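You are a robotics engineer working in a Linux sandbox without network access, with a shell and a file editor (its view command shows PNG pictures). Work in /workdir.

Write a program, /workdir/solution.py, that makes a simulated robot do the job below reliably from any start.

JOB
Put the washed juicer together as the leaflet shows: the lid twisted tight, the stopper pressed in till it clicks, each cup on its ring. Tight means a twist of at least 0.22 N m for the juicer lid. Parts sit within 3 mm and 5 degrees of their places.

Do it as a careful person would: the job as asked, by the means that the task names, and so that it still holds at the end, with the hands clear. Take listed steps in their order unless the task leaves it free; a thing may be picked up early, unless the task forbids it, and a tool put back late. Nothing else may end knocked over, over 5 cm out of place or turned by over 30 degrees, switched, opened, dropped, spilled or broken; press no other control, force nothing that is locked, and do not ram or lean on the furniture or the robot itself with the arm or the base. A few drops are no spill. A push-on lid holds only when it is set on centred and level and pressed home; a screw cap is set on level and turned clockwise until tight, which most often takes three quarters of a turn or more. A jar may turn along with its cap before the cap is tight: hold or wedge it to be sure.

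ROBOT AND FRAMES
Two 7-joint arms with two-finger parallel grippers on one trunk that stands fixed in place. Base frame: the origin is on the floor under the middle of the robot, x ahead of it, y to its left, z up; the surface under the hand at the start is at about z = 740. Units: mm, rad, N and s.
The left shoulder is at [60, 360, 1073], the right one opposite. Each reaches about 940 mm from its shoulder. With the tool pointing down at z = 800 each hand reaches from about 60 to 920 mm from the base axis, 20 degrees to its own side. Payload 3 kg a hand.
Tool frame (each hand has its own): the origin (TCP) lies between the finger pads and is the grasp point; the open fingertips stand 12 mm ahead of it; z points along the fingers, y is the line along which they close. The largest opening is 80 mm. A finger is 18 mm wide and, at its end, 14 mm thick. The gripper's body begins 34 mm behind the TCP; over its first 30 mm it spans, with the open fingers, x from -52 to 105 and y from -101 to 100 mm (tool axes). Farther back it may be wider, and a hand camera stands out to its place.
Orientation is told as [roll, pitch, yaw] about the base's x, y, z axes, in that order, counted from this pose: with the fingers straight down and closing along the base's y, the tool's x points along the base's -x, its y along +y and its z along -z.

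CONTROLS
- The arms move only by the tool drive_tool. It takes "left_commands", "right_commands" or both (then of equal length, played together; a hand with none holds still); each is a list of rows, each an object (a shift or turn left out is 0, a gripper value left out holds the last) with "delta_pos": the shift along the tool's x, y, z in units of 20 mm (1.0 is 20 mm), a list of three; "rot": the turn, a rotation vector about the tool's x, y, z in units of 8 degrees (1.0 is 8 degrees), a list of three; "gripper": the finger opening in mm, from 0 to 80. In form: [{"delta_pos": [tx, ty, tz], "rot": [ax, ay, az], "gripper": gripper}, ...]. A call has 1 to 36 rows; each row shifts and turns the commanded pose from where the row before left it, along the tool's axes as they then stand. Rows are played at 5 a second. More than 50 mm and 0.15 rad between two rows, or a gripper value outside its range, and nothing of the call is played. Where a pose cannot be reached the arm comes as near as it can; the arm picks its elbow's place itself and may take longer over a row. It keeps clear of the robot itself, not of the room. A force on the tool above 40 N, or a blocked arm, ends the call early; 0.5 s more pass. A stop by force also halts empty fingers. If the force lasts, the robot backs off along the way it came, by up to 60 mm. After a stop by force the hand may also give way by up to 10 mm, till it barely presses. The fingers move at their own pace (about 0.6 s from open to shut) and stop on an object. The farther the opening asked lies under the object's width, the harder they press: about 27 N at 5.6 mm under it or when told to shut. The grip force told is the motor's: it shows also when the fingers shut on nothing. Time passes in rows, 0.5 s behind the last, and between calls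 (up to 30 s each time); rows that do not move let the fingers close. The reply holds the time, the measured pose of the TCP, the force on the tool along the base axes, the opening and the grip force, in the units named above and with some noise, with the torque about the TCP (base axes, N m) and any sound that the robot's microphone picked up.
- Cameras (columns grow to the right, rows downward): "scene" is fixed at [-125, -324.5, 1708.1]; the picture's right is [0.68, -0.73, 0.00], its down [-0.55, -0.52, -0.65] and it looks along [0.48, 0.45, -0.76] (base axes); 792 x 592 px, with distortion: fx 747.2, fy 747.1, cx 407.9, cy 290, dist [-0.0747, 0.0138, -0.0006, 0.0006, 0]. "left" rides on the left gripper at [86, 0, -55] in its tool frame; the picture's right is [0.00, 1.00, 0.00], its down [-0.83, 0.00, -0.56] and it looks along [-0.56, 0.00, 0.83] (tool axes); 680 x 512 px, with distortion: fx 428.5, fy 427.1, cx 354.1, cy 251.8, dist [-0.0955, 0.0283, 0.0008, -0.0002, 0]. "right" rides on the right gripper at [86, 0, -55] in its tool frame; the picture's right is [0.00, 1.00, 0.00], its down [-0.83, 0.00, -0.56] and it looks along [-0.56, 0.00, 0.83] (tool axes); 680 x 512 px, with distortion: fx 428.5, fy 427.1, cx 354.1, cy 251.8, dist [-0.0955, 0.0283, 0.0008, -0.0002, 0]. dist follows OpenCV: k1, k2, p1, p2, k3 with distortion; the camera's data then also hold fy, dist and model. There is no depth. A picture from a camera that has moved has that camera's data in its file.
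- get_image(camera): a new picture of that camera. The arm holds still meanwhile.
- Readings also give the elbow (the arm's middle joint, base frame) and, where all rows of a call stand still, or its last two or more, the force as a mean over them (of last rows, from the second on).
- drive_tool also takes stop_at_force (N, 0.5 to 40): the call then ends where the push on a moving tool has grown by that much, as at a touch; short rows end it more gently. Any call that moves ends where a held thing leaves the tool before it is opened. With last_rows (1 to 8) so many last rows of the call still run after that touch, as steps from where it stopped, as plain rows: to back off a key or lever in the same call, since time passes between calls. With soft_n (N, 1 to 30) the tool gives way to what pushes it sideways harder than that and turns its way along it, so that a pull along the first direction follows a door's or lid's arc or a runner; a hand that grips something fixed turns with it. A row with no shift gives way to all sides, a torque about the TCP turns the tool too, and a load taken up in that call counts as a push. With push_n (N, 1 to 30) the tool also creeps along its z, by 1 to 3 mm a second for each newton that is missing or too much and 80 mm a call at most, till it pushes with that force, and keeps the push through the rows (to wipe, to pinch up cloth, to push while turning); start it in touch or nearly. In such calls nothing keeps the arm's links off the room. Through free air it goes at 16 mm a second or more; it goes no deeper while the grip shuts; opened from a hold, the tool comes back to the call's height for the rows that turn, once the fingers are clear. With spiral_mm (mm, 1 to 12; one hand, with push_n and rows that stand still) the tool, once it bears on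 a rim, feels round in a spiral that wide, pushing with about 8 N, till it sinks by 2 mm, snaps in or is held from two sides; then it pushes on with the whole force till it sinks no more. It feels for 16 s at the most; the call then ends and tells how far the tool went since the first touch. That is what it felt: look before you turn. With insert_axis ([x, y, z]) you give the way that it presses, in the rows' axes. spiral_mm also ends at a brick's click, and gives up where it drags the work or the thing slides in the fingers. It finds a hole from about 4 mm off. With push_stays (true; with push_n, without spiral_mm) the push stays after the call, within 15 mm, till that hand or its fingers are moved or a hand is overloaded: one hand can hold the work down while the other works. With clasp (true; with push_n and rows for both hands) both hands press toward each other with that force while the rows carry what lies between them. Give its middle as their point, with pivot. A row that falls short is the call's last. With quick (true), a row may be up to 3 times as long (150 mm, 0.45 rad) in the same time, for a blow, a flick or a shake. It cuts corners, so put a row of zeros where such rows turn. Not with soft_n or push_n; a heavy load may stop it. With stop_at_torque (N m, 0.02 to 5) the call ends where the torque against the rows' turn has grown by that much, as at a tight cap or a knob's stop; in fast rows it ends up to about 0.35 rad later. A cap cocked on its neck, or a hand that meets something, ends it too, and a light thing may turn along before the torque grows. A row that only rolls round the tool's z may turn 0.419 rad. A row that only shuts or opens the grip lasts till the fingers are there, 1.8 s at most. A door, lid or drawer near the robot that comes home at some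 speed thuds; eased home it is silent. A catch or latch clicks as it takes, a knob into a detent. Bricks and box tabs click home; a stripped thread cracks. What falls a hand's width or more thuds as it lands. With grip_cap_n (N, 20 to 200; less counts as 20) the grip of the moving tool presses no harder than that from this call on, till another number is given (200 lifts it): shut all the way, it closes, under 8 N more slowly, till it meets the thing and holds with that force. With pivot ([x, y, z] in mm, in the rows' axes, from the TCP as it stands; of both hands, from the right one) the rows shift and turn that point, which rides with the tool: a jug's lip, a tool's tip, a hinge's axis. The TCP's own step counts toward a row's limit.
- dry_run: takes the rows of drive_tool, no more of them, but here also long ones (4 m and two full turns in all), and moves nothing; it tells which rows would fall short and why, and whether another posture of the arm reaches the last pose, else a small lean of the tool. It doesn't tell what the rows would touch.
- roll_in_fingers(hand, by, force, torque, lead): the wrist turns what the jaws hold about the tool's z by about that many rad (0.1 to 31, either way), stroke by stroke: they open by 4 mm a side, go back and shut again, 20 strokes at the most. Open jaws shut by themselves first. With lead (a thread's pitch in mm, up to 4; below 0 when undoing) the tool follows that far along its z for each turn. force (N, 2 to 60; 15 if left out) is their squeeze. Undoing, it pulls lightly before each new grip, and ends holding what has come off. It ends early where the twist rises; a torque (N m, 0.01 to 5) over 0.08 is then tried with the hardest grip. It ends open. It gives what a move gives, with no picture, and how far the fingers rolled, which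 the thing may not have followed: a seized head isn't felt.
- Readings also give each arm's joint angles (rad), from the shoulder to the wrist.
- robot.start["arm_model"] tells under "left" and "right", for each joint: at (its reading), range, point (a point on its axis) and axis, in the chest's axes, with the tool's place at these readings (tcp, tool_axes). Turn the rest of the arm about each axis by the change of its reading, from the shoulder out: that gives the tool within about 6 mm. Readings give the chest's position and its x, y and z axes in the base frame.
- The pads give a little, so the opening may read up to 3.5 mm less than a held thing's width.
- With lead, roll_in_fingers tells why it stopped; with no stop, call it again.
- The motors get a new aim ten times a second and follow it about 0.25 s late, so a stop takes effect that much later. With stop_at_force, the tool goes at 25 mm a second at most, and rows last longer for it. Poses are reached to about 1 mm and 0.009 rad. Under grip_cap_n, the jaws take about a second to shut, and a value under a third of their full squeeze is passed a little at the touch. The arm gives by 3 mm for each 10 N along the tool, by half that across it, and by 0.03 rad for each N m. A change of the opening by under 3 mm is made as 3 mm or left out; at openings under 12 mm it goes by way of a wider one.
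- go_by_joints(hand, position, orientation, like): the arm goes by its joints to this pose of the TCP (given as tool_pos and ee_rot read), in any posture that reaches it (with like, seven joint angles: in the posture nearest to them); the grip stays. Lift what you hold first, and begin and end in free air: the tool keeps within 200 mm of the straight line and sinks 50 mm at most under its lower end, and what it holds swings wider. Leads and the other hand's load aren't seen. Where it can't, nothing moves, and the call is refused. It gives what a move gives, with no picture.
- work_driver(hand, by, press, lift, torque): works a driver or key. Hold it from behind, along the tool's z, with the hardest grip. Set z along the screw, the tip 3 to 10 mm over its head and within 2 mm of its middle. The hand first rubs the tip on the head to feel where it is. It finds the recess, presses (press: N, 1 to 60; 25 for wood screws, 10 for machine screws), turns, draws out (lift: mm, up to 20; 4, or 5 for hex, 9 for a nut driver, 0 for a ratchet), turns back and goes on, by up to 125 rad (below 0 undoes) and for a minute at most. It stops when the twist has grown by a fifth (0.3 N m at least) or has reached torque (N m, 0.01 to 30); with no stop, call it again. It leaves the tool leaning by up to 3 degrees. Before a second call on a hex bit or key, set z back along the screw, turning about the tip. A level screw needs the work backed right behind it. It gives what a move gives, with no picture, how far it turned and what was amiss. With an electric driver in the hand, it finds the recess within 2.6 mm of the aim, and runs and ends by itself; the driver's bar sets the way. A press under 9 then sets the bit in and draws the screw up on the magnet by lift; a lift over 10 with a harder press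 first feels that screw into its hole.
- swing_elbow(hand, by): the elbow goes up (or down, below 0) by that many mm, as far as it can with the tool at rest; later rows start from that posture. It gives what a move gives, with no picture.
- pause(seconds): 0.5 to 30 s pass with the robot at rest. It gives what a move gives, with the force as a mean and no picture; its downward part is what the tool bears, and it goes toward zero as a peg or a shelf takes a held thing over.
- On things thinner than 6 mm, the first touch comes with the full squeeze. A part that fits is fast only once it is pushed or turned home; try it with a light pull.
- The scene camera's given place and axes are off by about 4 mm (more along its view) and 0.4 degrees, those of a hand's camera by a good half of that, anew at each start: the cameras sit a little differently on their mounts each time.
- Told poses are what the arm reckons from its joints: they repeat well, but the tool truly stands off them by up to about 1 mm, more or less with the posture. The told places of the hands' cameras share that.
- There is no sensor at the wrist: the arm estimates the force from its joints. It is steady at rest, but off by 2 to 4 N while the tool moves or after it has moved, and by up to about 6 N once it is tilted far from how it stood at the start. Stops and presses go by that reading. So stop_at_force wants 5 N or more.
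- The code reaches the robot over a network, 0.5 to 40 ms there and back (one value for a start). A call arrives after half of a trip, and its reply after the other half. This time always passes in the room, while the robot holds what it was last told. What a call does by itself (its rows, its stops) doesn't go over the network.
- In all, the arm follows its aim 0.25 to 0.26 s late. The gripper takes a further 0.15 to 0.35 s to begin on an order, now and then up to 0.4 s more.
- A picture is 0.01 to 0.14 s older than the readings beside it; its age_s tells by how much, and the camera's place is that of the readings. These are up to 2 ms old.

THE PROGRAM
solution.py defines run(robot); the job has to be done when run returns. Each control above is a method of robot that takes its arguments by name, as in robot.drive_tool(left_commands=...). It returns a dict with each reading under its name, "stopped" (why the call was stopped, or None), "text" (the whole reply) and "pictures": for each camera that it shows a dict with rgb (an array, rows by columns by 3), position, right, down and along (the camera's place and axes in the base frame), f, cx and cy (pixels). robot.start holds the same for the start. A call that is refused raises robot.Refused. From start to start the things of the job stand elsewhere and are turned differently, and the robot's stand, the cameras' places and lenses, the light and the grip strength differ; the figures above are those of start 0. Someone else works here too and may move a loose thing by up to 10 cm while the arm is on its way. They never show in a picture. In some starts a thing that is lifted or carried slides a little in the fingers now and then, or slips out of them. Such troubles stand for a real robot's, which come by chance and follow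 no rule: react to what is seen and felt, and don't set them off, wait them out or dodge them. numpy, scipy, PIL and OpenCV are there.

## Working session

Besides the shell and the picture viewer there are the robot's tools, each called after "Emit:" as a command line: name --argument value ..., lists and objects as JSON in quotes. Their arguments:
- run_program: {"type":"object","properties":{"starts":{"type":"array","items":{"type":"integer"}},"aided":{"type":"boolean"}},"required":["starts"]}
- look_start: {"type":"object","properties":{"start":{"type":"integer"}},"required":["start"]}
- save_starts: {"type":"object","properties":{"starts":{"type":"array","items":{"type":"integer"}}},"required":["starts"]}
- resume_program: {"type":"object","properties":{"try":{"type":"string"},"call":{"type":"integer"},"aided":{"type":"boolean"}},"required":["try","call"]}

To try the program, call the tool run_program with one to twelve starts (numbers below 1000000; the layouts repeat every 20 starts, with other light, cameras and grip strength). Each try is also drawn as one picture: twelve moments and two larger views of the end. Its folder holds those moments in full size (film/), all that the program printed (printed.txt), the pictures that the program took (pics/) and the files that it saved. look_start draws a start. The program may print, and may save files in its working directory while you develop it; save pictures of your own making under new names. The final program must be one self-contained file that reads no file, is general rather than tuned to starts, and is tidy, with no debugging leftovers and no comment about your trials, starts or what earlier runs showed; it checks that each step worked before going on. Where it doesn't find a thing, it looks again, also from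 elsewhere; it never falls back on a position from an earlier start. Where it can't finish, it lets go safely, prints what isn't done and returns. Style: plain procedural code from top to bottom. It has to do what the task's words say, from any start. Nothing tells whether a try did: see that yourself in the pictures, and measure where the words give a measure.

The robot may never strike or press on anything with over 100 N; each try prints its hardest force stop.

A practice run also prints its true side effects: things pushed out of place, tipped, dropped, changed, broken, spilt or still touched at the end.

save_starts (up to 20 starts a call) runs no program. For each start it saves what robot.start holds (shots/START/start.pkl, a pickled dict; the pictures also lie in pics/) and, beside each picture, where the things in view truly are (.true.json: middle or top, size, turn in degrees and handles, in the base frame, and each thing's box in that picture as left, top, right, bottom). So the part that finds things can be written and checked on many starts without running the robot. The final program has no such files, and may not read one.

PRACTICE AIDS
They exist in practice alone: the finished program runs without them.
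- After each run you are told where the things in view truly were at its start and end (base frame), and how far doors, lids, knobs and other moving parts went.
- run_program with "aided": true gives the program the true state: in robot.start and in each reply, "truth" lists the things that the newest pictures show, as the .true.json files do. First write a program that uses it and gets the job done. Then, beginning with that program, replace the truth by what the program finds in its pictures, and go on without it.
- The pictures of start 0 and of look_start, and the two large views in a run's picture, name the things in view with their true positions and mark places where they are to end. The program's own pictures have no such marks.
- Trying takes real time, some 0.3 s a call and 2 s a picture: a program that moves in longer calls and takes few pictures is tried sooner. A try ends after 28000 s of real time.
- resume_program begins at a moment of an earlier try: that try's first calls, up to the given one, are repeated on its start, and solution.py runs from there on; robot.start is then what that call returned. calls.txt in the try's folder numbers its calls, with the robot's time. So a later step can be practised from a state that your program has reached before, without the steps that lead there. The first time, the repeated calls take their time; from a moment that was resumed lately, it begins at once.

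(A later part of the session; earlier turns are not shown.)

```bash
cd /workdir && cat src/e_*.py
```

```text
# ---------------------------------------------------------------- arms

SIDE = {'left': 1, 'right': -1}
OTHER = {'left': 'right', 'right': 'left'}
PARKED = {hand: np.array([480, 360 * SIDE[hand], 1260, 0, 0, 0.0]) for hand in HANDS}
JOINT_LOW = np.array([-2.7, -1.6, -1.0, 0.2, -2.7, 0.12, -3.5])
JOINT_HIGH = np.array([1.2, 1.6, 1.0, 3.02, 2.7, 3.0, 1.93])


def posture(hand, poses):
    """For poses of a hand, with the elbow up: joint angles, wrist, elbow, the arm's stretch and the forearm's axis."""
    side, axes = SIDE[hand], tool_axes(poses.reshape(-1, 6)).reshape(*poses.shape[:-1], 3, 3)
    shoulder, z = np.array([60, 360 * side, 1073.0]), axes[..., 2]
    upper, fore = np.hypot(316, 82.5), np.hypot(384, 82.5)

    def angle(a, b, about):
        return np.arctan2((np.cross(a, b) * about).sum(-1), (a * b).sum(-1))

    def swung(by):
        return np.sin(by)[..., None] * out + np.cos(by)[..., None] * UP

    flange = poses[..., :3] - 207 * z
    along = unit((flange - shoulder) * [1, 1, 0]) - 0.5 * UP
    for _ in range(8):
        offset = unit(along - (along * z).sum(-1, keepdims=True) * z)
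        wrist = flange - 88 * offset
        stretch, out = np.linalg.norm(wrist - shoulder, axis=-1), unit((wrist - shoulder) * [1, 1, 0])
        dip = np.arccos((wrist - shoulder)[..., 2] / stretch)
        rise = dip - np.arccos(np.clip((upper ** 2 + stretch ** 2 - fore ** 2) / (2 * upper * stretch), -1, 1))
        fall = dip + np.arccos(np.clip((fore ** 2 + stretch ** 2 - upper ** 2) / (2 * fore * stretch), -1, 1))
        fall += np.arctan2(82.5, 384)
        along = swung(fall)
    lean = rise - np.arctan2(82.5, 316)
    joints = np.stack([-side * np.arctan2(out[..., 1], out[..., 0]), lean, 0 * lean, fall - lean,
                       -side * angle(np.cross(UP, out), unit(np.cross(along, z)), along),
                       np.arccos(np.clip((along * z).sum(-1), -1, 1)),
                       wrap(np.pi / 4 - side * angle(offset, -axes[..., 0], z)) - np.pi / 4], -1)
    return joints, wrist, shoulder + upper * swung(rise), stretch, along


def strain(hand, poses):
    """A cost for poses that are near the end of the arm's range; infinite beyond it."""
    joints, _, _, stretch, _ = posture(hand, poses)
    room = np.minimum(joints - JOINT_LOW, JOINT_HIGH - joints).min(-1)
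    cost = 0.03 * np.maximum(stretch - 640, 0) ** 2 + 600 * np.maximum(0.35 - room, 0) ** 2
    return np.where((room > 0) & (stretch < 712), cost, np.inf)


def unwound(hand, poses):
    """The same poses with the yaw counted within the range of the wrist."""
    poses = np.array(poses, float)
    middle = np.arctan2(poses[..., 1] - 360 * SIDE[hand], poses[..., 0] - 60) - SIDE[hand] * np.pi / 4
    poses[..., 5] = middle + wrap(poses[..., 5] - middle)
    return poses


def moved(pose, offset):
    return pose + np.append(offset, [0, 0, 0])


def pose_from(hand, tools):
    angles = Rotation.from_matrix(tools[..., :3, :3] @ TOOL_DOWN).as_euler('xyz')
    return unwound(hand, np.concatenate([tools[..., :3, 3], angles], -1))


def act(control, **arguments):
    reply = getattr(state['robot'], control)(**arguments)
    if 'left_tool_pos' in reply:
        state['readings'] = reply
        state['snapped'] |= 'heard: snap' in reply['text']
    return reply


def reading(hand, name):
    return state['readings'][hand + '_' + name]


def pose_of(hand):
    return unwound(hand, [*reading(hand, 'tool_pos'), *reading(hand, 'ee_rot')])


def between(a, b, step, turn):
    count = int(max(np.linalg.norm((b - a)[:3]) / step, np.linalg.norm((b - a)[3:]) / turn)) + 1
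    return np.linspace(a, b, count + 1)


def rows_through(hand, poses, step=40.0, turn=0.13):
    """Rows that lead from where the hand is through the poses, with a halt at each corner."""
    rows, last = [], pose_of(hand)
    for pose in poses:
        way = between(last, pose, step, turn)
        axes = tool_axes(way)
        rows += [{}] if rows else []
        for i in range(len(way) - 1):
            rows.append({'delta_pos': ((way[i + 1] - way[i])[:3] @ axes[i] / 20).tolist(),
                         'rot': (Rotation.from_matrix(axes[i].T @ axes[i + 1]).as_rotvec() / (8 * DEG)).tolist()})
        last = pose
    return rows


def move(hand, *poses, step=40.0, turn=0.13, **options):
    """Moves through the poses in straight lines; gives the last reply."""
    rows = rows_through(hand, poses, step, turn)
    for first in range(0, len(rows), 36):
        reply = act('drive_tool', **{hand + '_commands': rows[first:first + 36]}, **options)
        if reply['stopped'] or 'out of reach' in reply['text']:
            break
    return reply


def feel(hand, pose, step=5.0, force=6.0):
    """Moves slowly toward a pose till something is touched; gives the way that is left. As the force
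    reading is noisy, a stop counts as a touch only if a second push gets no farther."""
    left = np.inf
    for _ in range(5):
        stopped = move(hand, pose, step=step, stop_at_force=force)['stopped']
        before, left = left, np.linalg.norm((pose - pose_of(hand))[:3])
        if not stopped or left < 4.5 or before - left < 1.5:
            break
    check_hold(hand)
    return left


def nudge(hand, up):
    """Raises the aim of the hand, or lowers it; against something that gives a steady push."""
    return act('drive_tool', **{hand + '_commands': rows_through(hand, [moved(pose_of(hand), up * UP)], 15) + [{}]})


def check_hold(hand):
    """Makes sure that the load of a hand is still in it. A weak grip is read again after a while."""
    def empty():
        return reading(hand, 'grip_width') < 1.2 or reading(hand, 'finger_force') < 1.5

    if hand in held and empty() and act('pause', seconds=1.5) and empty():
        name, inside = held.pop(hand)
        state['lost'][name] = (tool_frame(pose_of(hand)) @ inside)[:3, 3]
        raise Trouble('the %s is not in the %s hand' % (name, hand))


def set_grip(hand, opening):
    if abs(reading(hand, 'grip_width') - opening) > 1:
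        act('drive_tool', **{hand + '_commands': [{'gripper': float(opening)}]})


def look(hand):
    picture = act('get_image', camera=hand)['pictures'][hand]
    return make_view(picture, hand, tool_frame(pose_of(hand)), reading(hand, 'grip_width'))


# ---------------------------------------------------------------- keeping clear

def hand_balls(opening):
    """Balls that enclose the hand, as rows of x, y, z and radius in the tool frame."""
    parts = [(x, side * (opening / 2 + y), z, r) for side in (1, -1) for out, z, y, r in
             ((6.5, 9, 7, 3), (3, 5, 7, 7), (3, -2, 7, 7), (3, -9, 8, 8), (3, -17, 11, 10), (3, -26, 14, 12)) for x in (-out, out)]
    parts += [(x, y, -46, 12) for x in (-10, 10) for y in np.linspace(-91, 91, 13)]
    parts += [(0, y, -78, 33) for y in np.linspace(-73, 73, 5)]
    parts += [(-38, 0, -60, 20), (86, -5, -66, 19), (86, 5, -66, 19), (55, 0, -82, 14), (0, -60, -127, 36),
              (0, 0, -135, 50), (0, 0, -175, 54), (0, 0, -207, 64)]
    return np.array(parts, float)


def balls(hand, poses, opening, load=None):
    """Centres and radii of balls that enclose the hand, its load, a (name, place in the tool), and the
    forearm, which reaches the wrist by a plate on its inner side."""
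    parts, axes = hand_balls(opening), tool_axes(poses)
    if load:
        skin = SHAPES[load[0]]['skin']
        parts = np.vstack([parts, [(*point, 2) for point in carry(load[1], skin[::len(skin) // 90 + 1])]])
    _, wrist, elbow, _, along = posture(hand, poses)
    inward = SIDE[hand] * unit(np.cross(axes[..., 2], along))
    arm = [wrist + share * (elbow - wrist) for share in np.linspace(0, 1, 6)]
    arm += [wrist - back * along + out * inward for back, out in ((0, 85), (70, 85), (140, 75), (210, 50))]
    centres = poses[:, None, :3] + np.einsum('pij,bj->pbi', axes, parts[:, :3])
    return np.concatenate([centres, np.stack(arm, 1)], 1), np.append(parts[:, 3], [64] * 6 + [48, 42, 42, 48])


def clearance(hand, poses, opening, things, other, load=None):
    """For each pose: the room to the table, the other arm and each thing, and how far the hand
    sticks out of the area in which the things were found, beyond which there may be walls."""
    centres, radii = balls(hand, poses, opening, load)
    theirs, their_radii = balls(OTHER[hand], other[None], 80)
    mine, large = radii > 15, their_radii > 15
    apart = np.linalg.norm(centres[:, mine, None] - theirs[0, large], axis=-1) - radii[mine, None] - their_radii[large]
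    room = [(centres[..., 2] - radii).min(1) - TABLE, apart.min((1, 2)) - 10]
    for name, place in things:
        points = local(place, centres)
        gaps = np.linalg.norm(points - SHAPES[name]['middle'], axis=-1) - SHAPES[name]['reach']
        near = gaps < radii + 30
        gaps[near] = gap(name, points[near])
        room.append((gaps - radii).min(1))
    left, right, back = state['area']
    beyond = np.maximum.reduce([centres[..., 1] - left, right - centres[..., 1], centres[..., 0] - back]) + radii
    return np.stack(room, 1), np.maximum(beyond.max(1), 0)


def smooth(hand, poses):
    """Whether the arm can follow each row of poses without a leap of its joints."""
    leaps = abs(np.diff(posture(hand, poses)[0], axis=-2)).max((-1, -2))
    return np.isfinite(strain(hand, poses[..., 1:, :])).all(-1) & (leaps < 0.6)


def routes(hand, goal):
    """Clear ways to a pose, each up or down, across, and up or down, the best first. A hand that leans
    may straighten on the way. Those that come near the other arm or stick out of the work area are
    left till last."""
    start = pose_of(hand)
    around = (reading(hand, 'grip_width'), scene(), pose_of(OTHER[hand]), held.get(hand))
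    ends, stuck_out = clearance(hand, np.array([start, goal]), *around)
    hubs = [(start + goal)[:2] / 2, [480, 200 * SIDE[hand]], [0.5 * min(start[0], goal[0]) + 180, (start + goal)[1] / 2]]
    choices, doubtful = [], []
    for z in [start[2], goal[2], *np.arange(min(start[2], goal[2], 980) + 20, 1200, 30)]:
        for lean in (1, 0) if abs(np.append(start[3:5], goal[3:5])).max() > 20 * DEG else [1]:
            a, b = [np.array([*pose[:2], z, *pose[3:5] * lean, pose[5]]) for pose in (start, goal)]
            bends = [[a, np.append(hub, a[2:]), np.append(hub, last[2:]), last]
                     for hub in hubs for last in (b, moved(b, max(goal[2] - z, 0) * UP))]
            for way in [[a, b]] + bends:
                length = sum(np.linalg.norm((q - p)[:3]) for p, q in zip([start, *way], [*way, goal]))
                choices.append((length + 0.2 * abs(z - 1020) + 40 * len(way) - 100 * lean, way))
    for _, way in sorted(choices, key=lambda choice: choice[0]):
        legs = [between(start, way[0], 15, 0.12), np.vstack([between(p, q, 15, 0.12) for p, q in zip(way, way[1:])]),
                between(way[-1], goal, 15, 0.12)]
        poses = np.vstack(legs)
        if not smooth(hand, poses[np.isfinite(strain(hand, poses)).argmax():]):
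            continue
        room, beyond = clearance(hand, poses, *around)
        first, last = [np.minimum(end, 2) - 1.5 + np.minimum(25 * abs(leg - pose)[:, 3:].max(1, keepdims=True), 11)
                       for end, leg, pose in zip(ends, legs[::2], (start, goal))]
        across = np.tile(np.append(110, np.full(room.shape[1] - 1, 12)), (len(legs[1]), 1))
        short = (np.vstack([first, across, last]) - room).max(0)
        doubt = max(short[1], beyond.max() - stuck_out.max() - 8)
        corners = [*way, goal]
        if np.delete(short, 1).max() <= 0:
            if doubt <= 0:
                yield corners
            elif doubt < 60:
                doubtful.append((doubt, corners))
    yield from [corners for _, corners in sorted(doubtful, key=lambda entry: entry[0])]


def in_reach(hand, poses):
    rows = [row for row in rows_through(hand, poses, 150, 0.5) if row]
    return 'fall short' not in state['robot'].dry_run(**{hand + '_commands': rows[:36]})['text']


def untwist(hand):
    """As an arm moves, its first and third joints wind up against each other and its elbow leans out,
    to where there may be a wall. This turns them back, if the hand is in free air."""
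    pose, before = pose_of(hand), np.inf
    room = clearance(hand, pose[None], reading(hand, 'grip_width'), scene(), pose_of(OTHER[hand]), held.get(hand))[0]
    for _ in range(4 if room.min() > 20 else 0):
        joints = np.array(reading(hand, 'joint angles'))
        winding = joints[2] - 0.58 * posture(hand, pose)[0][0] - 0.1
        if not 0.25 < abs(winding) < before - 0.05:
            return
        before, joints[:3] = abs(winding), joints[:3] + np.clip(winding, -0.6, 0.6) * np.array([1, 0, -1])
        try:
            act('go_by_joints', hand=hand, position=pose[:3].tolist(), orientation=wrap(pose[3:]).tolist(), like=joints.tolist())
        except state['robot'].Refused:
            return
        check_hold(hand)


def travel(hand, goal):
    """Takes a hand to a pose by a clear way, in short stages."""
    way = next((way for _, way in zip(range(12), routes(hand, unwound(hand, goal))) if in_reach(hand, way)), None)
    if way is None:
        raise Trouble('no clear way for the %s hand' % hand)
    for corner in way:
        if abs((corner - pose_of(hand)) * [1, 1, 1, 100, 100, 100]).max() > 2.5:
            for stage in between(pose_of(hand), corner, 230, 2.4)[1:]:
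                stopped = move(hand, stage)['stopped']
                check_hold(hand)
                if stopped or np.linalg.norm((pose_of(hand) - stage)[:3]) > 12:
                    raise Trouble('the %s hand was stopped on its way' % hand)
                untwist(hand)


def park(hand):
    if abs(pose_of(hand) - PARKED[hand]).max() > 5:
        travel(hand, PARKED[hand])
```

```bash
cd /workdir && cat src/f_*.py src/g_*.py
```

```text
# ---------------------------------------------------------------- choosing hands and grips

def grip(*waists, pitch=0, play=13.0, shut=0.0):
    """How a part is held. A waist is (z, width, back, out): the fingers shut at the height z, where the
    part is so wide, on its axis or on a wall that is so far out, and the TCP stays back from that spot.
    The first waist and the pitch serve to seat the part, the others to pick it up when it has fallen;
    one that is as wide as the part is high stands for a hold by its two ends. The fingers are told to
    shut to the opening given, and let go by opening by the play."""
    return dict(waists=waists, pitch=pitch, play=play, shut=shut)


GRIPS = {
    'bowl': grip((40, 3, 0, 48.25)),
    'seal': grip((8, 33.5, 10, 0), play=5.5, shut=32.5),
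    'cage': grip((51.5, 4, 9, 43.4), (3.5, 4, 9, 43.4)),
    'strainer': grip((59.5, 3, 9, 37.8), (3, 49, 8, 0)),
    'auger': grip((66, 22, 6, 0), (68, 22, 7, 0), (39, 55, 0, 0)),
    'lid': grip((81, 49, 0, 0), play=18.0),
    'gate': grip((26.3, 27, 9, 0), (21, 27, 5, 0), (21, 10, 7, 0), (10, 27, 5, 0), (16, 32, 5, 0), pitch=-15),
    'stopper': grip((16.8, 22, 8.5, 0), (18.5, 22, 8.5, 0), (2.5, 11.6, 9, 0), pitch=-15, play=16.0),
    'hopper': grip((41.5, 3, 9, 42.9), (6, 58, 8, 0)),
    'pusher': grip((76, 28, 6, 0), (24, 38, 0, 0)),
    'pulp cup': grip((63, 59, 0, 0), (15, 55, 0, 0), pitch=55, play=17.0),
    'juice cup': grip((63, 59, 0, 0), (15, 55, 0, 0), pitch=55, play=17.0),
}
WIDER = 21.0
NOT_STANDING = 700.0

# In the order of the leaflet: the part on which it sits, its x and z there, the height over its seat
# at which it is clear of everything, and the one at which it is about to enter a narrow fit.
SEATS = {
    'bowl': ('motor', 0, 95, 60, 14),
    'seal': ('motor', 0, 95.3, 65, 36),
    'cage': ('bowl', 0, 4, 75, 52),
    'strainer': ('bowl', 0, 4, 85, 22),
    'auger': ('motor', 0, 108, 85, 30),
    'lid': ('bowl', 0, 40, 75, 17),
    'gate': ('bowl', 82.2, 13, 50, 22),
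    'stopper': ('bowl', -88.5, 18, 45, 17),
    'hopper': ('lid', 0, 83, 45, 17),
    'pusher': ('lid', 0, 52.5, 100, 50),
    'pulp cup': ('motor', 100, 6.3, 30, 4),
    'juice cup': ('motor', -100, 6.3, 30, 4),
}


def seat(name):
    base, x, z = SEATS[name][:3]
    return (where[base] if base in state['built'] else seat(base)) @ frame([x, 0, z])


def foot_of(name, place):
    return carry(place, SHAPES[name]['skin'])[:, 2].min()


def raised(name, place):
    """Whether a part at a place is on the juicer."""
    return foot_of(name, place) > TABLE + (4 if 'cup' in name else 9)


def scene_at(name):
    """The other things as they will stand when it is the turn of this part."""
    earlier = list(SEATS)[:list(SEATS).index(name)]
    return [(other, seat(other) if other in earlier and other not in state['built'] else place) for other, place in scene(name)]


def way_for(purpose, name, pose):
    """The poses by which a hand comes to 'take' a part, to 'leave' it on the table or to 'seat' it.
    Cups slide in from the side, under the outlets."""
    if purpose == 'take':
        return [moved(pose, -75 * tool_axes(pose)[:, 2]), pose]
    high, low = [moved(pose, lift * UP) for lift in (SEATS[name][3:] if purpose == 'seat' else (45, 12))]
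    if purpose == 'seat' and 'cup' in name:
        return [moved(high, 55 * heading(pose[5])), moved(low, 55 * heading(pose[5])), low, pose]
    return [high, low, pose]


def rate(purpose, hand, name, poses, opening, things, least=1.5):
    """A cost for each pose: for strain, for lack of room, and for reaching across."""
    ways = np.array([[moved(way[0], 40 * UP), *way] for way in [way_for(purpose, name, pose) for pose in poses]])
    ways = np.concatenate([ways, (ways[:, 1:] + ways[:, :-1]) / 2], 1)
    room, beyond = clearance(hand, ways.reshape(-1, 6), min(opening, 80), things, PARKED[OTHER[hand]])
    room, beyond = room.reshape(*ways.shape[:2], -1).min(1), beyond.reshape(ways.shape[:2]).max(1)
    weights = [0.3, 1] + [0.2 if other == name else 1 for other, _ in things]
    costs = strain(hand, ways).max(1) + np.maximum(16 - room, 0) ** 2 @ weights + 4 * beyond + 0.3 * beyond ** 2
    costs += 4 * wrap(poses[:, 5]) ** 2 + 0.002 * np.maximum(-SIDE[hand] * poses[:, 1], 0) ** 2
    costs += 1500 * ~smooth(hand, np.linspace(ways[:, 1], moved(ways[:, 1], 160 * UP) * [1, 1, 1, 0, 0, 1], 12, axis=1))
    return np.where(room.min(1) > least, costs, np.inf)


def lowest(tools, opening):
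    """How far down the hand reaches from each of its places."""
    parts = hand_balls(opening)
    return (tools[:, 2, :3] @ parts[:, :3].T - parts[:, 3]).min(1) + tools[:, 2, 3]


def holds(name, place, waist, spare):
    """The ways to hold a part by a waist with the hand above it, as rows of (pitch, side, turn), and the
    tool's places in the part's own frame. Spare holds serve only to move a part on the table."""
    (z, width, back, out), tilt = waist, tilt_of(place)
    pitches = [GRIPS[name]['pitch']] if not spare else range(-170, 171, 5) if tilt > FALLEN else range(-40, 31, 10)
    turns, endwise = range(0, 360, 180 if name == 'gate' and not spare else 15), width == SHAPES[name]['height']
    ways = np.array([(pitch, side, turn) for pitch in ([0] if endwise else pitches)
                     for side in ((1, -1) if out or endwise else [0]) for turn in turns])
    level = wrap(np.arctan2(place[2, 1], place[2, 0]), 15 * DEG) * (FALLEN < tilt < np.pi - FALLEN)
    tools = np.tile(np.eye(4), (len(ways), 1, 1))
    tools[:, :3, :3] = Rotation.from_euler('xyz', ways[:, [1, 0, 2]] * [90 * endwise, 1, 1] * DEG + [0, 0, level]).as_matrix() @ TOOL_DOWN
    tools[:, :3, 3] = z * UP + out * ways[:, 1:2] * tools[:, :3, 1] - back * tools[:, :3, 2]
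    _, slope, lean = (place @ tools)[:, 2, :3].T
    fitting = (-lean > np.cos(62 * DEG)) & (abs(slope) < np.sin((17 if spare else 25) * DEG))
    ways, tools, lean = ways[fitting], tools[fitting], lean[fitting]
    if tilt > FALLEN:
        too_low = max(foot_of(name, place), TABLE) + 2 - lowest(place @ tools, width + WIDER)
        tools[:, :3, 3] += (np.maximum(too_low, 0) / lean)[:, None] * tools[:, :3, 2]
    return ways, tools


def spare_costs(ways, tools, width):
    """Costs of spare holds: it is best if the part can be set down standing without the hand meeting the table."""
    room, pitch = lowest(tools, width), abs(ways[:, 0])
    standing = 0.3 * np.maximum(16 - room, 0) ** 2 + 8 * np.maximum(pitch - 55, 0)
    return np.where((room > 1.5) & (pitch <= 80), standing, NOT_STANDING + 6 * pitch)


def pad_costs(name, tools, width):
    """Costs of holds on a fallen part: the pads must shut on the waist alone, and each cover enough of it."""
    parts = hand_balls(width + 2)
    pads = np.array([[(x, side * max(width / 2 - 1.5, 0), z) for x in range(-8, 9, 2) for z in range(-9, 12, 2)] for side in (1, -1)])
    covered = (gap(name, np.array([carry(tool, pads) for tool in tools])) < 0).sum(2).min(1)
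    free = (gap(name, np.array([carry(tool, parts[:, :3]) for tool in tools])) - parts[:, 3]).min(1) > -1.5
    return np.where(free & (covered > 5), 600 / (covered + 1), np.inf)


def options(purpose, name, place, things, spare=False, limit=np.inf):
    """The cost and the best pose for each way to hold a part at a place, by (hand, waist, pitch, side, turn).
    Holds that cost more than the limit in themselves are left out."""
    period, x, fallen, found = SHAPES[name]['period'], SEATS[name][1], tilt_of(place) > FALLEN, {}
    for waist in GRIPS[name]['waists'][:None if spare and fallen else 1]:
        ways, tools = holds(name, place, waist, spare)
        own = 200 * wrap(ways[:, 2] * DEG, np.pi / 2) ** 2 * (name == 'gate')
        if spare and len(ways):
            own += spare_costs(ways, tools, waist[1]) + (pad_costs(name, tools, waist[1]) if fallen else 0)
        ways, tools, own = ways[own < limit], tools[own < limit], own[own < limit]
        for hand in HANDS if len(ways) else ():
            poses = pose_from(hand, place @ tools)
            opening = waist[1] + (WIDER if purpose == 'take' else GRIPS[name]['play'])
            costs = own + rate(purpose, hand, name, poses, opening, things + [(name, place)], -1 if raised(name, place) else 1.5)
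            if spare:
                costs += 100 * poses[:, 4] ** 2 + 1500 * poses[:, 3] ** 2
            if purpose == 'seat':
                best_yaw = yaw_of(place) + ((0 if x * GRIPS[name]['pitch'] > 0 else np.pi) if x else np.pi / 2)
                costs += 60 * wrap(poses[:, 5] - best_yaw, 2 * np.pi if x else np.pi) ** 2
            for (pitch, side, turn), cost, pose in zip(ways.tolist(), costs, poses):
                key = (hand, waist, pitch, side, turn % round(period / DEG) if period else 0)
                cost += 150 * state['failed'].count((name, key))
                if cost < found.get(key, (np.inf,))[0]:
                    found[key] = (cost, pose)
    return found


def cheapest(takes, seats=None):
    """The cheapest hold to take a part that, if seats are given, also serves to seat it; or None."""
    costs = {key: takes[key][0] + (seats[key][0] if seats else 0) for key in takes if seats is None or key in seats}
    return min(costs, key=costs.get) if costs else None


def spare_take(name, place, things, limit=np.inf):
    """The cost, hold and pose of the easiest way to take a part from among the things."""
    takes = options('take', name, place, things, True, limit)
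    key = cheapest(takes)
    return (takes[key][0], key, takes[key][1]) if key else (np.inf, None, None)


def free_spots(name):
    """Places on the table, among the places where the things were found, the roomiest first."""
    hull, chosen = state['table'], []
    (x0, y0), (x1, y1) = hull.min(0), hull.max(0)
    spots = np.array([(x, y, TABLE) for x in np.arange(x0, x1, 20) for y in np.arange(y0, y1, 20)
                      if cv2.pointPolygonTest(hull, (float(x), float(y)), False) > 0])
    room = [gap(other, local(place, spots + 3 * UP)) for other, place in scene(name)]
    room = np.min(room + [np.linalg.norm(spots - spot, axis=1) - 20 for spot in state['blocked']], 0) - SHAPES[name]['radius']
    for k in np.argsort(0.03 * np.linalg.norm(spots[:, :2] - [480, 0], axis=1) - np.minimum(room, 70)):
        if room[k] > 20 and all(np.linalg.norm(spots[k] - spot) > 50 for spot in chosen):
            chosen.append(spots[k])
    return chosen[:40]


def plans_to_leave(hand, stance, rest):
    """Plans to let the load of a hand go in a stance, from which it comes to rest on the table, each as
    (cost, place, pose). From there it has to be able to go on: to its seat, or to be stood up."""
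    name, inside = held[hand]
    standing, plans = tilt_of(rest) < FALLEN, []
    later = scene_at(name) if standing else scene()
    seats = options('seat', name, seat(name), later) if standing else None
    for spot in free_spots(name):
        turned = np.array([upright(spot, yaw) for yaw in np.arange(0, 360, 15) * DEG])
        poses = pose_from(hand, turned @ stance @ np.linalg.inv(inside))
        costs = rate('leave', hand, name, poses, reading(hand, 'grip_width') + GRIPS[name]['play'], scene(), 0.5)
        for k in np.argsort(costs)[:np.isfinite(costs).sum():24 if standing and not SHAPES[name]['period'] else 3]:
            if standing:
                takes = options('take', name, turned[k], later)
                key = cheapest(takes, seats)
                then = takes[key][0] + seats[key][0] if key else np.inf
            else:
                then = min(spare_take(name, turned[k] @ rest, later, NOT_STANDING)[0], 2 * NOT_STANDING)
            plans += [(costs[k] + then, turned[k] @ stance, poses[k])] if then < np.inf else []
        if sum(plan[0] < NOT_STANDING for plan in plans) > 9 or len(plans) > 100:
            break
    return plans


def plan_to_leave(hand):
    """A place on the table for the load of a hand, and the pose to leave it there: standing if that can
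    be done, else as it was found, or lying, or tipped so far that it will come to lie."""
    name, inside = held[hand]
    pitch, endwise = np.arctan2(inside[0, 2], -inside[2, 2]), abs(inside[1, 2]) > 0.7
    plans = plans_to_leave(hand, np.eye(4), np.eye(4)) if abs(pitch) < 83 * DEG and not endwise else []
    if not plans:
        stances = [(state['found'], state['found'])]
        for tilt in () if endwise else {max(map(abs, rest)) for rest in SHAPES[name]['rests']} - {180}:
            ideal = pitch - np.sign(pitch) * tilt * DEG
            leans = {np.clip(ideal, low * DEG, high * DEG) for low, high in ((-15, 35), (-25, 50), (-45, 65))}
            stances += [[tool_axes([0, 0, 0, 0, angle, 0]) @ inside[:3, :3] for angle in (lean, ideal)]
                        for lean in leans if abs(lean - ideal) < 40 * DEG]
        plans = [plan for turns in stances for plan in plans_to_leave(hand, *[laid_down(name, turn) for turn in turns])]
    if not plans:
        raise Trouble('no room on the table for the ' + name)
    return min(plans, key=lambda plan: plan[0])[1:]


def plan_to_shove(name):
    """The hand, and the poses at the two ends of a push that brings a part out into the open."""
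    skin, foot, plans = carry(where[name], SHAPES[name]['skin']), max(foot_of(name, where[name]), TABLE), []
    middle, others = carry(where[name], SHAPES[name]['middle']), scene(name)
    leans = [(0, -25), (0, 0), (0, 25), (0, 55)] + [(roll, pitch) for roll in (-27, -15, 15, 27) for pitch in (0, 25)]
    turns = np.array([[0, 0, 0, *lean, yaw] for lean in leans for yaw in range(0, 360, 20)]) * DEG
    tools = np.array([tool_frame(turn) for turn in turns])
    for way in map(heading, np.arange(0, 360, 20) * DEG):
        room = [min(gap(other, local(place, skin + far * way + 2 * UP)).min() for other, place in others) for far in (0, 15, 40, 65)]
        if min(room) < min(room[0], 0) or cv2.pointPolygonTest(state['table'], (middle + 65 * way)[:2].tolist(), True) < -20:
            continue
        turns[:, :2] = (middle - (((middle - skin) @ way).max() + 22) * way - 12 * tools[:, :3, 2])[:, :2]
        turns[:, 2] = foot + 2 - lowest(tools, 8)
        then = min(spare_take(name, frame(65 * way) @ where[name], others)[0], 3 * NOT_STANDING) - 4 * min(room[-1], 60)
        for hand in HANDS:
            first, last = unwound(hand, turns), unwound(hand, moved(turns, 75 * way))
            costs = rate('take', hand, name, first, 8, scene()) + rate('take', hand, name, last, 8, others) + then
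            costs[abs(first - last)[:, 5] > 1] = np.inf
            plans.append((costs.min(), hand, first[costs.argmin()], last[costs.argmin()]))
    cost, *plan = min(plans, key=lambda plan: plan[0], default=[np.inf])
    if cost == np.inf:
        raise Trouble('no hand can get at the ' + name)
    return plan


# ---------------------------------------------------------------- looking round

# Where the left hand looks from, as x, y, pitch and yaw in degrees; the right hand mirrors it.
STATIONS = [(560, 330, 0, 70), (640, 340, 0, 0), (640, 340, 22, 0), (450, 340, 28, 0),
            (450, 120, 28, 0), (640, 120, 22, 0), (640, 120, 0, 0), (560, 260, 0, -90)]
LOOK_HEIGHT = 1085
LOW, HIGH = np.array([230, -480]), np.array([1000, 740])
SURE, SEEN = 0.42, 0.25


def look_from(hand, pose):
    park(OTHER[hand])
    set_grip(hand, 80)
    travel(hand, pose)
    return look(hand)


def sweep():
    """Pictures of the whole table."""
    views = []
    for hand in HANDS:
        poses = np.array([[x, SIDE[hand] * y, LOOK_HEIGHT, 0, pitch * DEG, SIDE[hand] * yaw * DEG] for x, y, pitch, yaw in STATIONS])
        room = clearance(hand, poses, 80, scene(), PARKED[OTHER[hand]])[0].min(1)
        views += [look_from(hand, pose) for pose in poses[room > 20]]
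    return views


def views_of(point, heights, number=3):
    """Pictures of a point from several sides, each from the least of the heights over it that is safe."""
    stations = {hand: [] for hand in HANDS}
    for hand in HANDS:
        for yaw in np.arange(-135, 136, 45) * DEG:
            poses = unwound(hand, [[*point + high * UP - ahead * (high + 40) * heading(yaw), 0, pitch * DEG, yaw]
                                   for pitch, ahead in ((-10, 0.6), (0, 0.4), (22, 0.08)) for high in heights])
            room, beyond = clearance(hand, poses, 80, scene(), PARKED[OTHER[hand]])
            costs = strain(hand, poses) + 0.3 * (poses[:, 2] - point[2]) + 10 * yaw ** 2 - 0.05 * SIDE[hand] * point[1]
            costs = np.where((room.min(1) > 25) & (beyond == 0), np.minimum(costs, 900), 999)
            stations[hand].append((costs.min(), yaw, poses[costs.argmin()]))
        stations[hand] = sorted(stations[hand], key=lambda station: station[0])[:number]
    hand = min(HANDS, key=lambda hand: sum(station[0] for station in stations[hand]))
    return [look_from(hand, pose) for cost, _, pose in sorted(stations[hand], key=lambda station: station[1]) if cost < 900]


def better(*findings):
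    """The best of some findings, each a (quality, place)."""
    return max(findings, key=lambda finding: finding[0])


def best_fit(views, name, place, spreads, pivot=None):
    """Fits a thing within each spread in turn; a later, wider one has to fit clearly better.
    Gives how well the views bear the thing out, and its place."""
    best = (-1.0, place)
    for spread in spreads:
        result = fit(views, [(name, place)], surroundings(name), spread, pivot)
        if merit(result) > best[0] + 0.1:
            best = (merit(result), result['motion'] @ place)
    return best


def surroundings(*without):
    """All things but the named ones, with those in the hands."""
    loads = [(name, tool_frame(pose_of(hand)) @ inside) for hand, (name, inside) in held.items() if name not in without]
    return scene(*without) + loads


def on_seat(name, ideal, views):
    """Looks for a part on its seat, where it may be cocked."""
    turn = 2.0 * bool(SHAPES[name]['period'])
    spreads = [freedom([1.2, 1.2, 0.7], [0.5, 0.5, turn]), freedom([4, 4, 5], [5, 5, 2 * turn])]
    return best_fit(views, name, ideal, spreads, carry(ideal, SHAPES[name]['middle']))


def anyhow(views, name, low, high):
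    """Looks for a part that stands or lies on the table between two corners."""
    return better(search(views, name, low, high), search_fallen(views, name, odd_spots(views, name, low, high)))


def right_way_up(views, place):
    """The gate differs from itself upside down only by the taper at its foot, which shows as a double edge."""
    turned = place @ shifted(np.array([0, 0, 0, 0, np.pi, 0]), SHAPES['gate']['middle'])
    findings = [best_fit(views, 'gate', way, [leeway('gate', way, 1.5, 2)], carry(way, SHAPES['gate']['middle'])) for way in (place, turned)]
    return max(findings, key=lambda finding: finding[0] - 0.02 * finding[1][2, 2])


def find(name):
    """Looks for a lost part: on its seat if it was lost there, on the table close by, then all over."""
    near, goal, views, best = state['lost'][name], seat(name), [], (0.0, None)
    if near[2] > TABLE + 4 and np.linalg.norm((near - goal[:3, 3])[:2]) < 80:
        seen = views_of(goal[:3, 3], (130, 180, 230))
        best = better(best, on_seat(name, goal, seen), on_seat(name, frame(12 * UP) @ goal, seen))
    if best[0] < SURE:
        views = views_of(np.append(near[:2], TABLE), (200, 270, 345))
        best = better(best, anyhow(views, name, near[:2] - 170, near[:2] + 170))
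    if best[0] < (SURE if best[0] == 0 or tilt_of(best[1]) < FALLEN else 0.33):
        best = better(best, anyhow(views + sweep(), name, LOW, HIGH))
    if best[0] > 0 and not raised(name, best[1]) and (tilt_of(best[1]) > FALLEN or best[0] < SURE or name == 'gate'):
        where[name] = best[1]
        spot = np.append(carry(best[1], SHAPES[name]['middle'])[:2], TABLE)
        views = views_of(spot, SHAPES[name]['reach'] + np.array([60, 90, 120, 170, 230]))
        del where[name]
        best = better(search(views, name, spot[:2] - 25, spot[:2] + 25), search_fallen(views, name, [spot])) if views else best
        best = right_way_up(views, best[1]) if name == 'gate' and best[0] > SEEN else best
    if best[0] < SEEN:
        raise Trouble('the %s is not to be seen' % name)
    where[name] = best[1]
    del state['lost'][name]


def lose(name):
    state['lost'][name] = carry(where.pop(name), SHAPES[name]['middle'] * [1, 1, 0])


def note_area():
    """Notes how far the things reach to the left, to the right and to the back: so far there is no wall."""
    skin = np.vstack([carry(place, SHAPES[name]['skin']) for name, place in scene()])
    state['area'] = (max(skin[:, 1].max() + 25, 470), min(skin[:, 1].min() - 25, -470), skin[:, 0].max() + 25)
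    state['table'] = cv2.convexHull(np.array([place[:2, 3] for _, place in scene()], np.float32))[:, 0]


def survey():
    """Finds all things, and from them the true places of the cameras and the room there is to work in."""
    views, doubtful = sweep(), []
    for name in list(SHAPES)[:-2]:
        quality, place = search(views, name, LOW, HIGH, 3.0 if name in ('motor', 'leaflet') else 1.5)
        if name == 'motor':
            if quality < SEEN:
                raise Trouble('the motor is not to be seen')
            ways_round = [place, place @ upright([0, 0, 0], np.pi)]
            results = [fit(views, [(name, place)], [], on_table(name)) for place in ways_round]
            k = np.argmax([merit(result) for result in results])
            where[name] = results[k]['motion'] @ ways_round[k]
            calibrate(views, [name])
        elif quality > SEEN or name in SEATS:
            where[name] = place
        if name in SEATS and quality < SURE:
            doubtful.append(name)
    for _ in range(2):
        calibrate(views, [name for name in where if name != 'leaflet' and name not in doubtful])
    for name in doubtful:
        lose(name)
    note_area()
    for name in doubtful:
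        find(name)
    note_area()


def see_load(hand, view):
    """Measures how a part sits in the fingers."""
    name, inside = held[hand]
    turn, axes = bool(SHAPES[name]['period']), upright([0, 0, 0], pose_of(hand)[5])[:3, :3]
    along = 2.5 if GRIPS[name]['waists'][0][3] and not turn else 1.2
    spreads = [freedom([along, 0.8, 0.8], [0.7, 0.7, 3 * turn], axes), freedom([4, 1.5, 5], [4, 8, 8 * turn], axes)]
    quality, place = best_fit([view], name, view['tool'] @ inside, spreads, view['tool'][:3, 3])
    if quality > SEEN:
        held[hand] = (name, np.linalg.inv(view['tool']) @ place)


def see_seat(name, view):
    """Measures where the seat of a part is."""
    base = SEATS[name][0]
    old, turn = where[base], 2.0 if base == 'bowl' else 0.2 if base == 'motor' else 0
    quality, place = best_fit([view], base, old, [freedom([1, 1, 0.5], [0, 0, turn]), freedom([4, 4, 0.5], [0, 0, 2 * turn])])
    if quality > SEEN:
        where[base] = upright([*place[:2, 3], old[2, 3]], yaw_of(place))
    return seat(name)
```

```bash
cd /workdir && cat src/h_*.py
```

```text
# ---------------------------------------------------------------- taking and putting

def settle(hand, pose):
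    """Makes a short move to a pose, and a second one if the arm has stuck short of it."""
    for _ in range(2):
        if np.linalg.norm((pose - pose_of(hand))[:3]) > 0.35 or abs(pose - pose_of(hand))[3:].max() > 0.008:
            move(hand, pose, step=15)
    check_hold(hand)


def centre_on(hand, name, pose, close=False):
    """Looks at a part that is to be taken, and moves the pose for that with it. From close by, the
    fingers may hide too much of it."""
    old = where[name]
    spreads = [leeway(name, old, 2.0, 2.0), leeway(name, old, 5.0, 8.0)]
    quality, place = best_fit([look(hand)], name, old, spreads, carry(old, SHAPES[name]['middle']))
    if close and quality < 0.33 and tilt_of(old) > FALLEN:
        return pose
    if quality < SEEN or np.linalg.norm(carry(place - old, SHAPES[name]['middle'])) > 10:
        lose(name)
        raise Trouble('the %s is not where it was' % name)
    if tilt_of(old) < 2 * DEG:
        place[2, 3] = old[2, 3]
    where[name] = place
    return pose_from(hand, place @ np.linalg.inv(old) @ tool_frame(pose))


def reach_for(name, hand, pose, width):
    """Brings the open fingers round a part; gives the pose in which they are to shut."""
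    park(OTHER[hand])
    set_grip(hand, min(width + WIDER, 80))
    travel(hand, way_for('take', name, pose)[0])
    pose = centre_on(hand, name, pose)
    move(hand, moved(pose, -45 * tool_axes(pose)[:, 2]), step=15, stop_at_force=10)
    if feel(hand, pose) > 4.5:
        raise Trouble('something is in the way to the ' + name)
    return centre_on(hand, name, pose, close=True)


def take(name, key, pose):
    """Takes a part by a hold, and lifts it clear."""
    (hand, (_, width, _, on_wall)), hold = key[:2], GRIPS[name]
    state['failed'].append((name, key))
    pose = reach_for(name, hand, pose, width)
    settle(hand, pose)
    act('drive_tool', **{hand + '_commands': [{'gripper': width + 6}, {'gripper': hold['shut']}, {}]})
    found = reading(hand, 'grip_width')
    if not on_wall and not hold['shut'] and all(abs(found + 1 - waist[1]) > max(2.8, 0.09 * waist[1]) for waist in hold['waists']):
        set_grip(hand, min(width + WIDER, 80))
        lose(name)
        raise Trouble('the %s is not as wide as it should be' % name)
    place = where.pop(name)
    if name == 'gate' and tilt_of(place) < FALLEN:
        place = place @ upright([0, 0, 0], wrap(pose[5] + (found < 16) * np.pi / 2 - yaw_of(place), np.pi))
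    held[hand], state['found'] = (name, np.linalg.inv(tool_frame(pose_of(hand))) @ place), place[:3, :3]
    check_hold(hand)
    state['failed'].pop()
    move(hand, *way_for('seat', name, pose)[-2::-1] if raised(name, place) else [moved(pose, 30 * UP)], step=12)
    check_hold(hand)


def aim(hand, place, pose):
    """The pose, near the given one, in which the hand holds its load upright at a place."""
    name, inside = held[hand]
    yaw, period = yaw_of(tool_frame(pose) @ inside), SHAPES[name]['period']
    yaw += wrap(yaw_of(place) - yaw, period) if period else 0
    return pose_from(hand, upright(place[:3, 3], yaw) @ np.linalg.inv(inside))


def back_off(hand, way):
    """Goes back along a way."""
    offset = (pose_of(hand) - way[-1]) * [1, 1, 0, 1, 1, 1]
    move(hand, *[pose + offset for pose in way[-3::-1]], step=15, stop_at_force=12)


def let_go(hand, way):
    """Opens the fingers and backs off along the way by which the load came."""
    name, inside = held.pop(hand)
    where[name] = tool_frame(pose_of(hand)) @ inside
    set_grip(hand, min(reading(hand, 'grip_width') + GRIPS[name]['play'], 80))
    back_off(hand, way)


def set_aside(hand, fallen=False):
    """Puts the load of a hand down on the table. One that had fallen over is looked at from all sides."""
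    name = held[hand][0]
    place, pose = plan_to_leave(hand)
    standing = tilt_of(place) < FALLEN
    state['blocked'].append(place[:3, 3])
    travel(hand, way_for('leave', name, pose)[0])
    if standing:
        see_load(hand, look(hand))
        pose = aim(hand, place, pose)
    way = way_for('leave', name, pose)
    settle(hand, way[0])
    move(hand, way[1], step=15, stop_at_force=10)
    if feel(hand, moved(pose, -8 * UP), step=2.5) > 14:
        raise Trouble('something is in the way on the table')
    state['blocked'].pop()
    let_go(hand, way)
    if standing and not fallen:
        where[name] = upright([*where[name][:2, 3], TABLE], yaw_of(where[name]))
        centre_on(hand, name, pose)
    else:
        lose(name)
        find(name)


def shove(name):
    hand, first, last = plan_to_shove(name)
    park(OTHER[hand])
    set_grip(hand, 8)
    travel(hand, way_for('take', name, first)[0])
    if feel(hand, first) < 4.5:
        move(hand, last, step=5, stop_at_force=12)
    move(hand, way_for('take', name, pose_of(hand))[0], step=15)
    lose(name)
    find(name)


def move_on_table(name):
    """Moves a part to a better place. If no hand can take it, moves a part that is in the way, or pushes it."""
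    _, key, pose = spare_take(name, where[name], scene(name))
    if key:
        fallen = tilt_of(where[name]) > FALLEN
        take(name, key, pose)
        return set_aside(key[0], fallen)
    for other, place in sorted(scene(name, *state['built']), key=lambda thing: np.linalg.norm((thing[1] - where[name])[:2, 3]))[:3]:
        if other in SEATS and spare_take(name, where[name], scene(name, other))[1] and spare_take(other, place, scene(other))[1]:
            return move_on_table(other)
    shove(name)


def fetch(name):
    """Takes a part so that it can go on its seat, after moving it on the table if it is hard to get at.
    Gives the hand and its pose for the seat."""
    for tries in range(4):
        takes, seats = options('take', name, where[name], scene(name)), options('seat', name, seat(name), scene(name))
        key = cheapest(takes, seats)
        if key and (tries or takes[key][0] < 180 or takes[key][0] < spare_take(name, where[name], scene(name))[0] + 180):
            take(name, key, takes[key][1])
            return key[0], seats[key][1]
        move_on_table(name)
    raise Trouble('no hand can bring the %s to its seat' % name)


def line_up(hand, name, pose):
    """Sees the load and its seat in one picture; gives the pose that brings them together."""
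    view = look(hand)
    see_load(hand, view)
    return aim(hand, see_seat(name, view), pose)


def height_of_load(hand):
    name, inside = held[hand]
    return (tool_frame(pose_of(hand)) @ inside)[2, 3] - seat(name)[2, 3]


def turn_in_auger(hand):
    """Turns the auger under a light push till it drops on to the hexagon of the shaft."""
    for _ in range(24):
        if height_of_load(hand) < 8:
            return
        act('drive_tool', **{hand + '_commands': [{'rot': [0, 0, 1 / 6]}] * 3}, push_n=5)
        check_hold(hand)


def lower(hand, name, way):
    """Lets the load down on to its seat; where it catches, lifts it and tries a little to one side.
    Gives the way by which it went."""
    settle(hand, way[0])
    for step in way[1:-1]:
        if feel(hand, step) > 4.5:
            raise Trouble('something is in the way of the ' + name)
    pose = way[-1]
    for far, angle in ((0, 0), (0, 0), (1.1, 180), (1.1, 0), (1, 90), (1, 270), (2.2, 180), (2.2, 0), (2, 70), (2, 250)):
        way = way_for('seat', name, line_up(hand, name, pose))
        aside = far * heading(pose[5] + angle * DEG)
        pose = moved(way[-1], aside)
        settle(hand, moved(way[-2], aside))
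        for lift in np.arange(way[-2][2] - pose[2] - 8, 0, -16):
            if feel(hand, moved(pose, lift * UP), step=2.5) > 2:
                break
        else:
            feel(hand, moved(pose, -3 * UP), step=2.5)
        if name == 'auger' and 8 < height_of_load(hand) < 17:
            turn_in_auger(hand)
            pose = np.append(pose[:3], pose_of(hand)[3:])
            feel(hand, moved(pose, -3 * UP), step=2.5)
        if height_of_load(hand) < (6.5 if name == 'lid' or 'cup' in name else 3):
            return way_for('seat', name, pose)
        move(hand, moved(pose_of(hand), (way[-2] - pose_of(hand))[2] * UP), step=10)
        check_hold(hand)
    raise Trouble('the %s does not go on to its seat' % name)


def twist(hand, last_yaw):
    """Turns the lid that a hand grips clockwise, at most to a yaw; tells whether it is tight then.
    The torque reading is noisy, so it has to stay well over what is asked."""
    torques = []
    for _ in range(80):
        left = pose_of(hand)[5] - last_yaw
        if left < 6 * DEG:
            return False
        if len(torques) > 9 or not torques:
            rows = [{'rot': [0, 0, 0.42]}] * min(int(left / (3.4 * DEG)), 16)
            torques = [0.0] if act('drive_tool', **{hand + '_commands': rows}, push_n=5, stop_at_torque=0.4)['stopped'] else []
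        else:
            act('drive_tool', **{hand + '_commands': [{'rot': [0, 0, 0.1]}, {}, {}]})
            torques.append(reading(hand, 'wrist_torque')[2])
            if torques[-1] > 0.75 or np.mean(torques[-2:]) > 0.6 or sum(torques[-6:]) > 6 * 0.48:
                return True
    return False


def stroke_of(hand):
    """A cost, and the poses at the two ends of the longest turn that a hand can give the lid."""
    z, width = GRIPS['lid']['waists'][0][:2]
    poses = unwound(hand, [[*where['lid'][:3, 3] + z * UP, 0, 0, yaw] for yaw in np.arange(0, 360, 10) * DEG])
    poses = poses[np.argsort(poses[:, 5])]
    room, beyond = clearance(hand, poses, width + WIDER, scene('lid'), PARKED[OTHER[hand]])
    costs = np.where((room.min(1) > 12) & (beyond == 0), strain(hand, poses), np.inf)
    free = np.nonzero(costs < costs.min() + 5)[0]
    stroke = poses[max(np.split(free, np.nonzero(np.diff(free) > 1)[0] + 1), key=len)]
    if len(stroke) < 3:
        return np.inf, None, None
    return costs.min() + 5 * max(22 - len(stroke), 0), stroke[-1], stroke[0]


def tighten_lid():
    """Screws the lid down, stroke by stroke. The bowl turns along to the side of its notch; once the
    lid is tight, both are turned back to the middle."""
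    hand, width = min(HANDS, key=lambda hand: stroke_of(hand)[0]), GRIPS['lid']['waists'][0][1]
    cost, first, last = stroke_of(hand)
    if cost == np.inf:
        raise Trouble('no room to turn the lid')
    pose, tight = reach_for('lid', hand, first, width), False
    for _ in range(8):
        settle(hand, pose)
        set_grip(hand, 0)
        tight = twist(hand, last[5])
        end = pose_of(hand)
        move(hand, end + [0, 0, 0, 0, 0, (4.5 if tight else 1) * DEG], turn=0.03)
        set_grip(hand, width + WIDER)
        if tight:
            break
        pose[:3] = end[:3]
        move(hand, pose, turn=0.4)
    move(hand, moved(pose_of(hand), 75 * UP), step=15, stop_at_force=12)
    where['lid'][2, 3] = seat('lid')[2, 3]
    if not tight:
        raise Trouble('the lid does not get tight')
    check_seated(hand, 'lid')


def resting(name):
    """Where a part comes to rest on its seat: the lid is higher till it is screwed down."""
    return frame(4 * UP * (name == 'lid' and name not in state['built'])) @ seat(name)


def sits(name):
    """Whether a part is on its seat. The seal only has to be on its shaft, as it is pressed down later."""
    place, ideal, period = where[name], resting(name), SHAPES[name]['period']
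    off = np.linalg.norm((place - ideal)[:3, 3] * [1, 1, 0.1 if name == 'seal' else 1])
    turn = wrap(yaw_of(place) - yaw_of(ideal), period) if period else 0
    if off > (2.3 if 'cup' in name else 3) or max(tilt_of(place), abs(turn)) > 5 * DEG:
        return False
    where[name] = upright([*place[:2, 3], ideal[2, 3]], yaw_of(place))
    return True


def check_seated(hand, name):
    """Looks at a part that has been let go, and notes where it sits."""
    view = look(hand)
    see_seat(name, view)
    quality, where[name] = on_seat(name, resting(name), [view])
    if quality < SEEN:
        lose(name)
    if quality < SEEN or not sits(name):
        raise Trouble('the %s does not sit right' % name)


def touch_top(hand, name, pose):
    """Comes down with the fingertips on to a part that is on its seat; gives how high its top is felt."""
    axes = tool_axes(pose)
    edge = 12 * axes[:, 2] - 9 * np.sign(round(axes[2, 0], 1)) * axes[:, 0]
    pose = np.append(where[name][:3, 3] + SHAPES[name]['height'] * UP - edge, pose[3:])
    travel(hand, moved(pose, 25 * UP))
    settle(hand, moved(pose, 12 * UP))
    feel(hand, moved(pose, -4 * UP), step=2.5)
    return (pose_of(hand) - pose)[2]


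def press_seal():
    """Pushes the seal down its shaft, which stands between the fingers."""
    where['seal'] = seat('seal')
    seats = options('seat', 'seal', where['seal'], scene('seal'))
    if not seats:
        raise Trouble('no hand can get at the seal')
    key = min(seats, key=lambda key: seats[key][0] + np.linalg.norm((pose_of(key[0]) - seats[key][1])[:3]))
    hand = key[0]
    park(OTHER[hand])
    set_grip(hand, 21)
    touch_top(hand, 'seal', seats[key][1])
    nudge(hand, -3)
    high = pose_of(hand)[2] - 12 - where['seal'][2, 3] - SHAPES['seal']['height']
    nudge(hand, 60)
    if high > 3:
        raise Trouble('the seal does not go down')


def press_stopper():
    """Presses the stopper till it snaps in, while the other hand holds the far side of the bowl down."""
    presser = 'left' if where['stopper'][1, 3] > where['gate'][1, 3] else 'right'
    holder = OTHER[presser]
    park(holder)
    for hand, name in ((presser, 'stopper'), (holder, 'gate')):
        inward = (where['bowl'] - where[name])[:2, 3]
        pose = unwound(hand, [*where[name][:3, 3], 0, -15 * DEG, np.arctan2(inward[1], inward[0])])
        set_grip(hand, 0)
        if abs(touch_top(hand, name, pose)) > 4:
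            raise Trouble('the top of the %s is not felt where it should be' % name)
    nudge(holder, -1)
    depth = 0
    while not state['snapped'] and depth < 16 and reading(presser, 'ft_force')[2] < 34:
        nudge(presser, -1.5)
        depth += 1.5
    nudge(presser, depth + 25)
    nudge(holder, 25)
    if not state['snapped']:
        raise Trouble('the stopper does not click')


def put_on(name):
    state['snapped'] = False
    if not sits(name):
        hand, pose = fetch(name)
        travel(hand, way_for('seat', name, pose)[0])
        way = way_for('seat', name, line_up(hand, name, pose))
        try:
            way = lower(hand, name, way)
        except Trouble:
            back_off(hand, way)
            raise
        let_go(hand, way)
        check_seated(hand, name)
    state['built'].append(name)


def make_room(name):
    """Moves a part out from where the juicer, as it grows, would shut it in."""
    then = spare_take(name, where[name], scene_at(name))[0]
    if then > 200 and spare_take(name, where[name], scene(name))[0] <= then - 200:
        move_on_table(name)


def empty_hands():
    for hand in HANDS:
        if pose_of(hand)[2] < 1100:
            move(hand, moved(pose_of(hand), 60 * UP), step=15, stop_at_force=12)
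            check_hold(hand)
    for hand in list(held):
        set_aside(hand)


def recover():
    """Gets the hands up and empty, and finds what has gone missing."""
    empty_hands()
    for name in list(state['lost']):
        find(name)


def persist(step, *arguments):
    """Does a step, and after a mishap does it again; tells whether it worked."""
    for attempt in range(8):
        try:
            if attempt:
                recover()
            step(*arguments)
            return True
        except (Trouble, state['robot'].Refused) as trouble:
            print('Trouble:', trouble)
    return False


def run(robot):
    state.update(robot=robot, readings=robot.start, area=(470, -470, 900), built=['motor'], failed=[], blocked=[], lost={}, snapped=False)
    after = {'seal': press_seal, 'lid': tighten_lid, 'stopper': press_stopper}
    steps = [(survey,)] + [(make_room, name) for name in SEATS]
    for name in SEATS:
        steps += [(put_on, name)] + ([(after[name],)] if name in after else [])
    done = all(persist(*step) for step in steps)
    state['lost'].clear()
    if held:
        persist(empty_hands)
    for hand in HANDS:
        persist(park, hand)
    print('The juicer is put together.' if done else 'Not done: ' + ', '.join(name for name in SEATS if name not in state['built']))
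```

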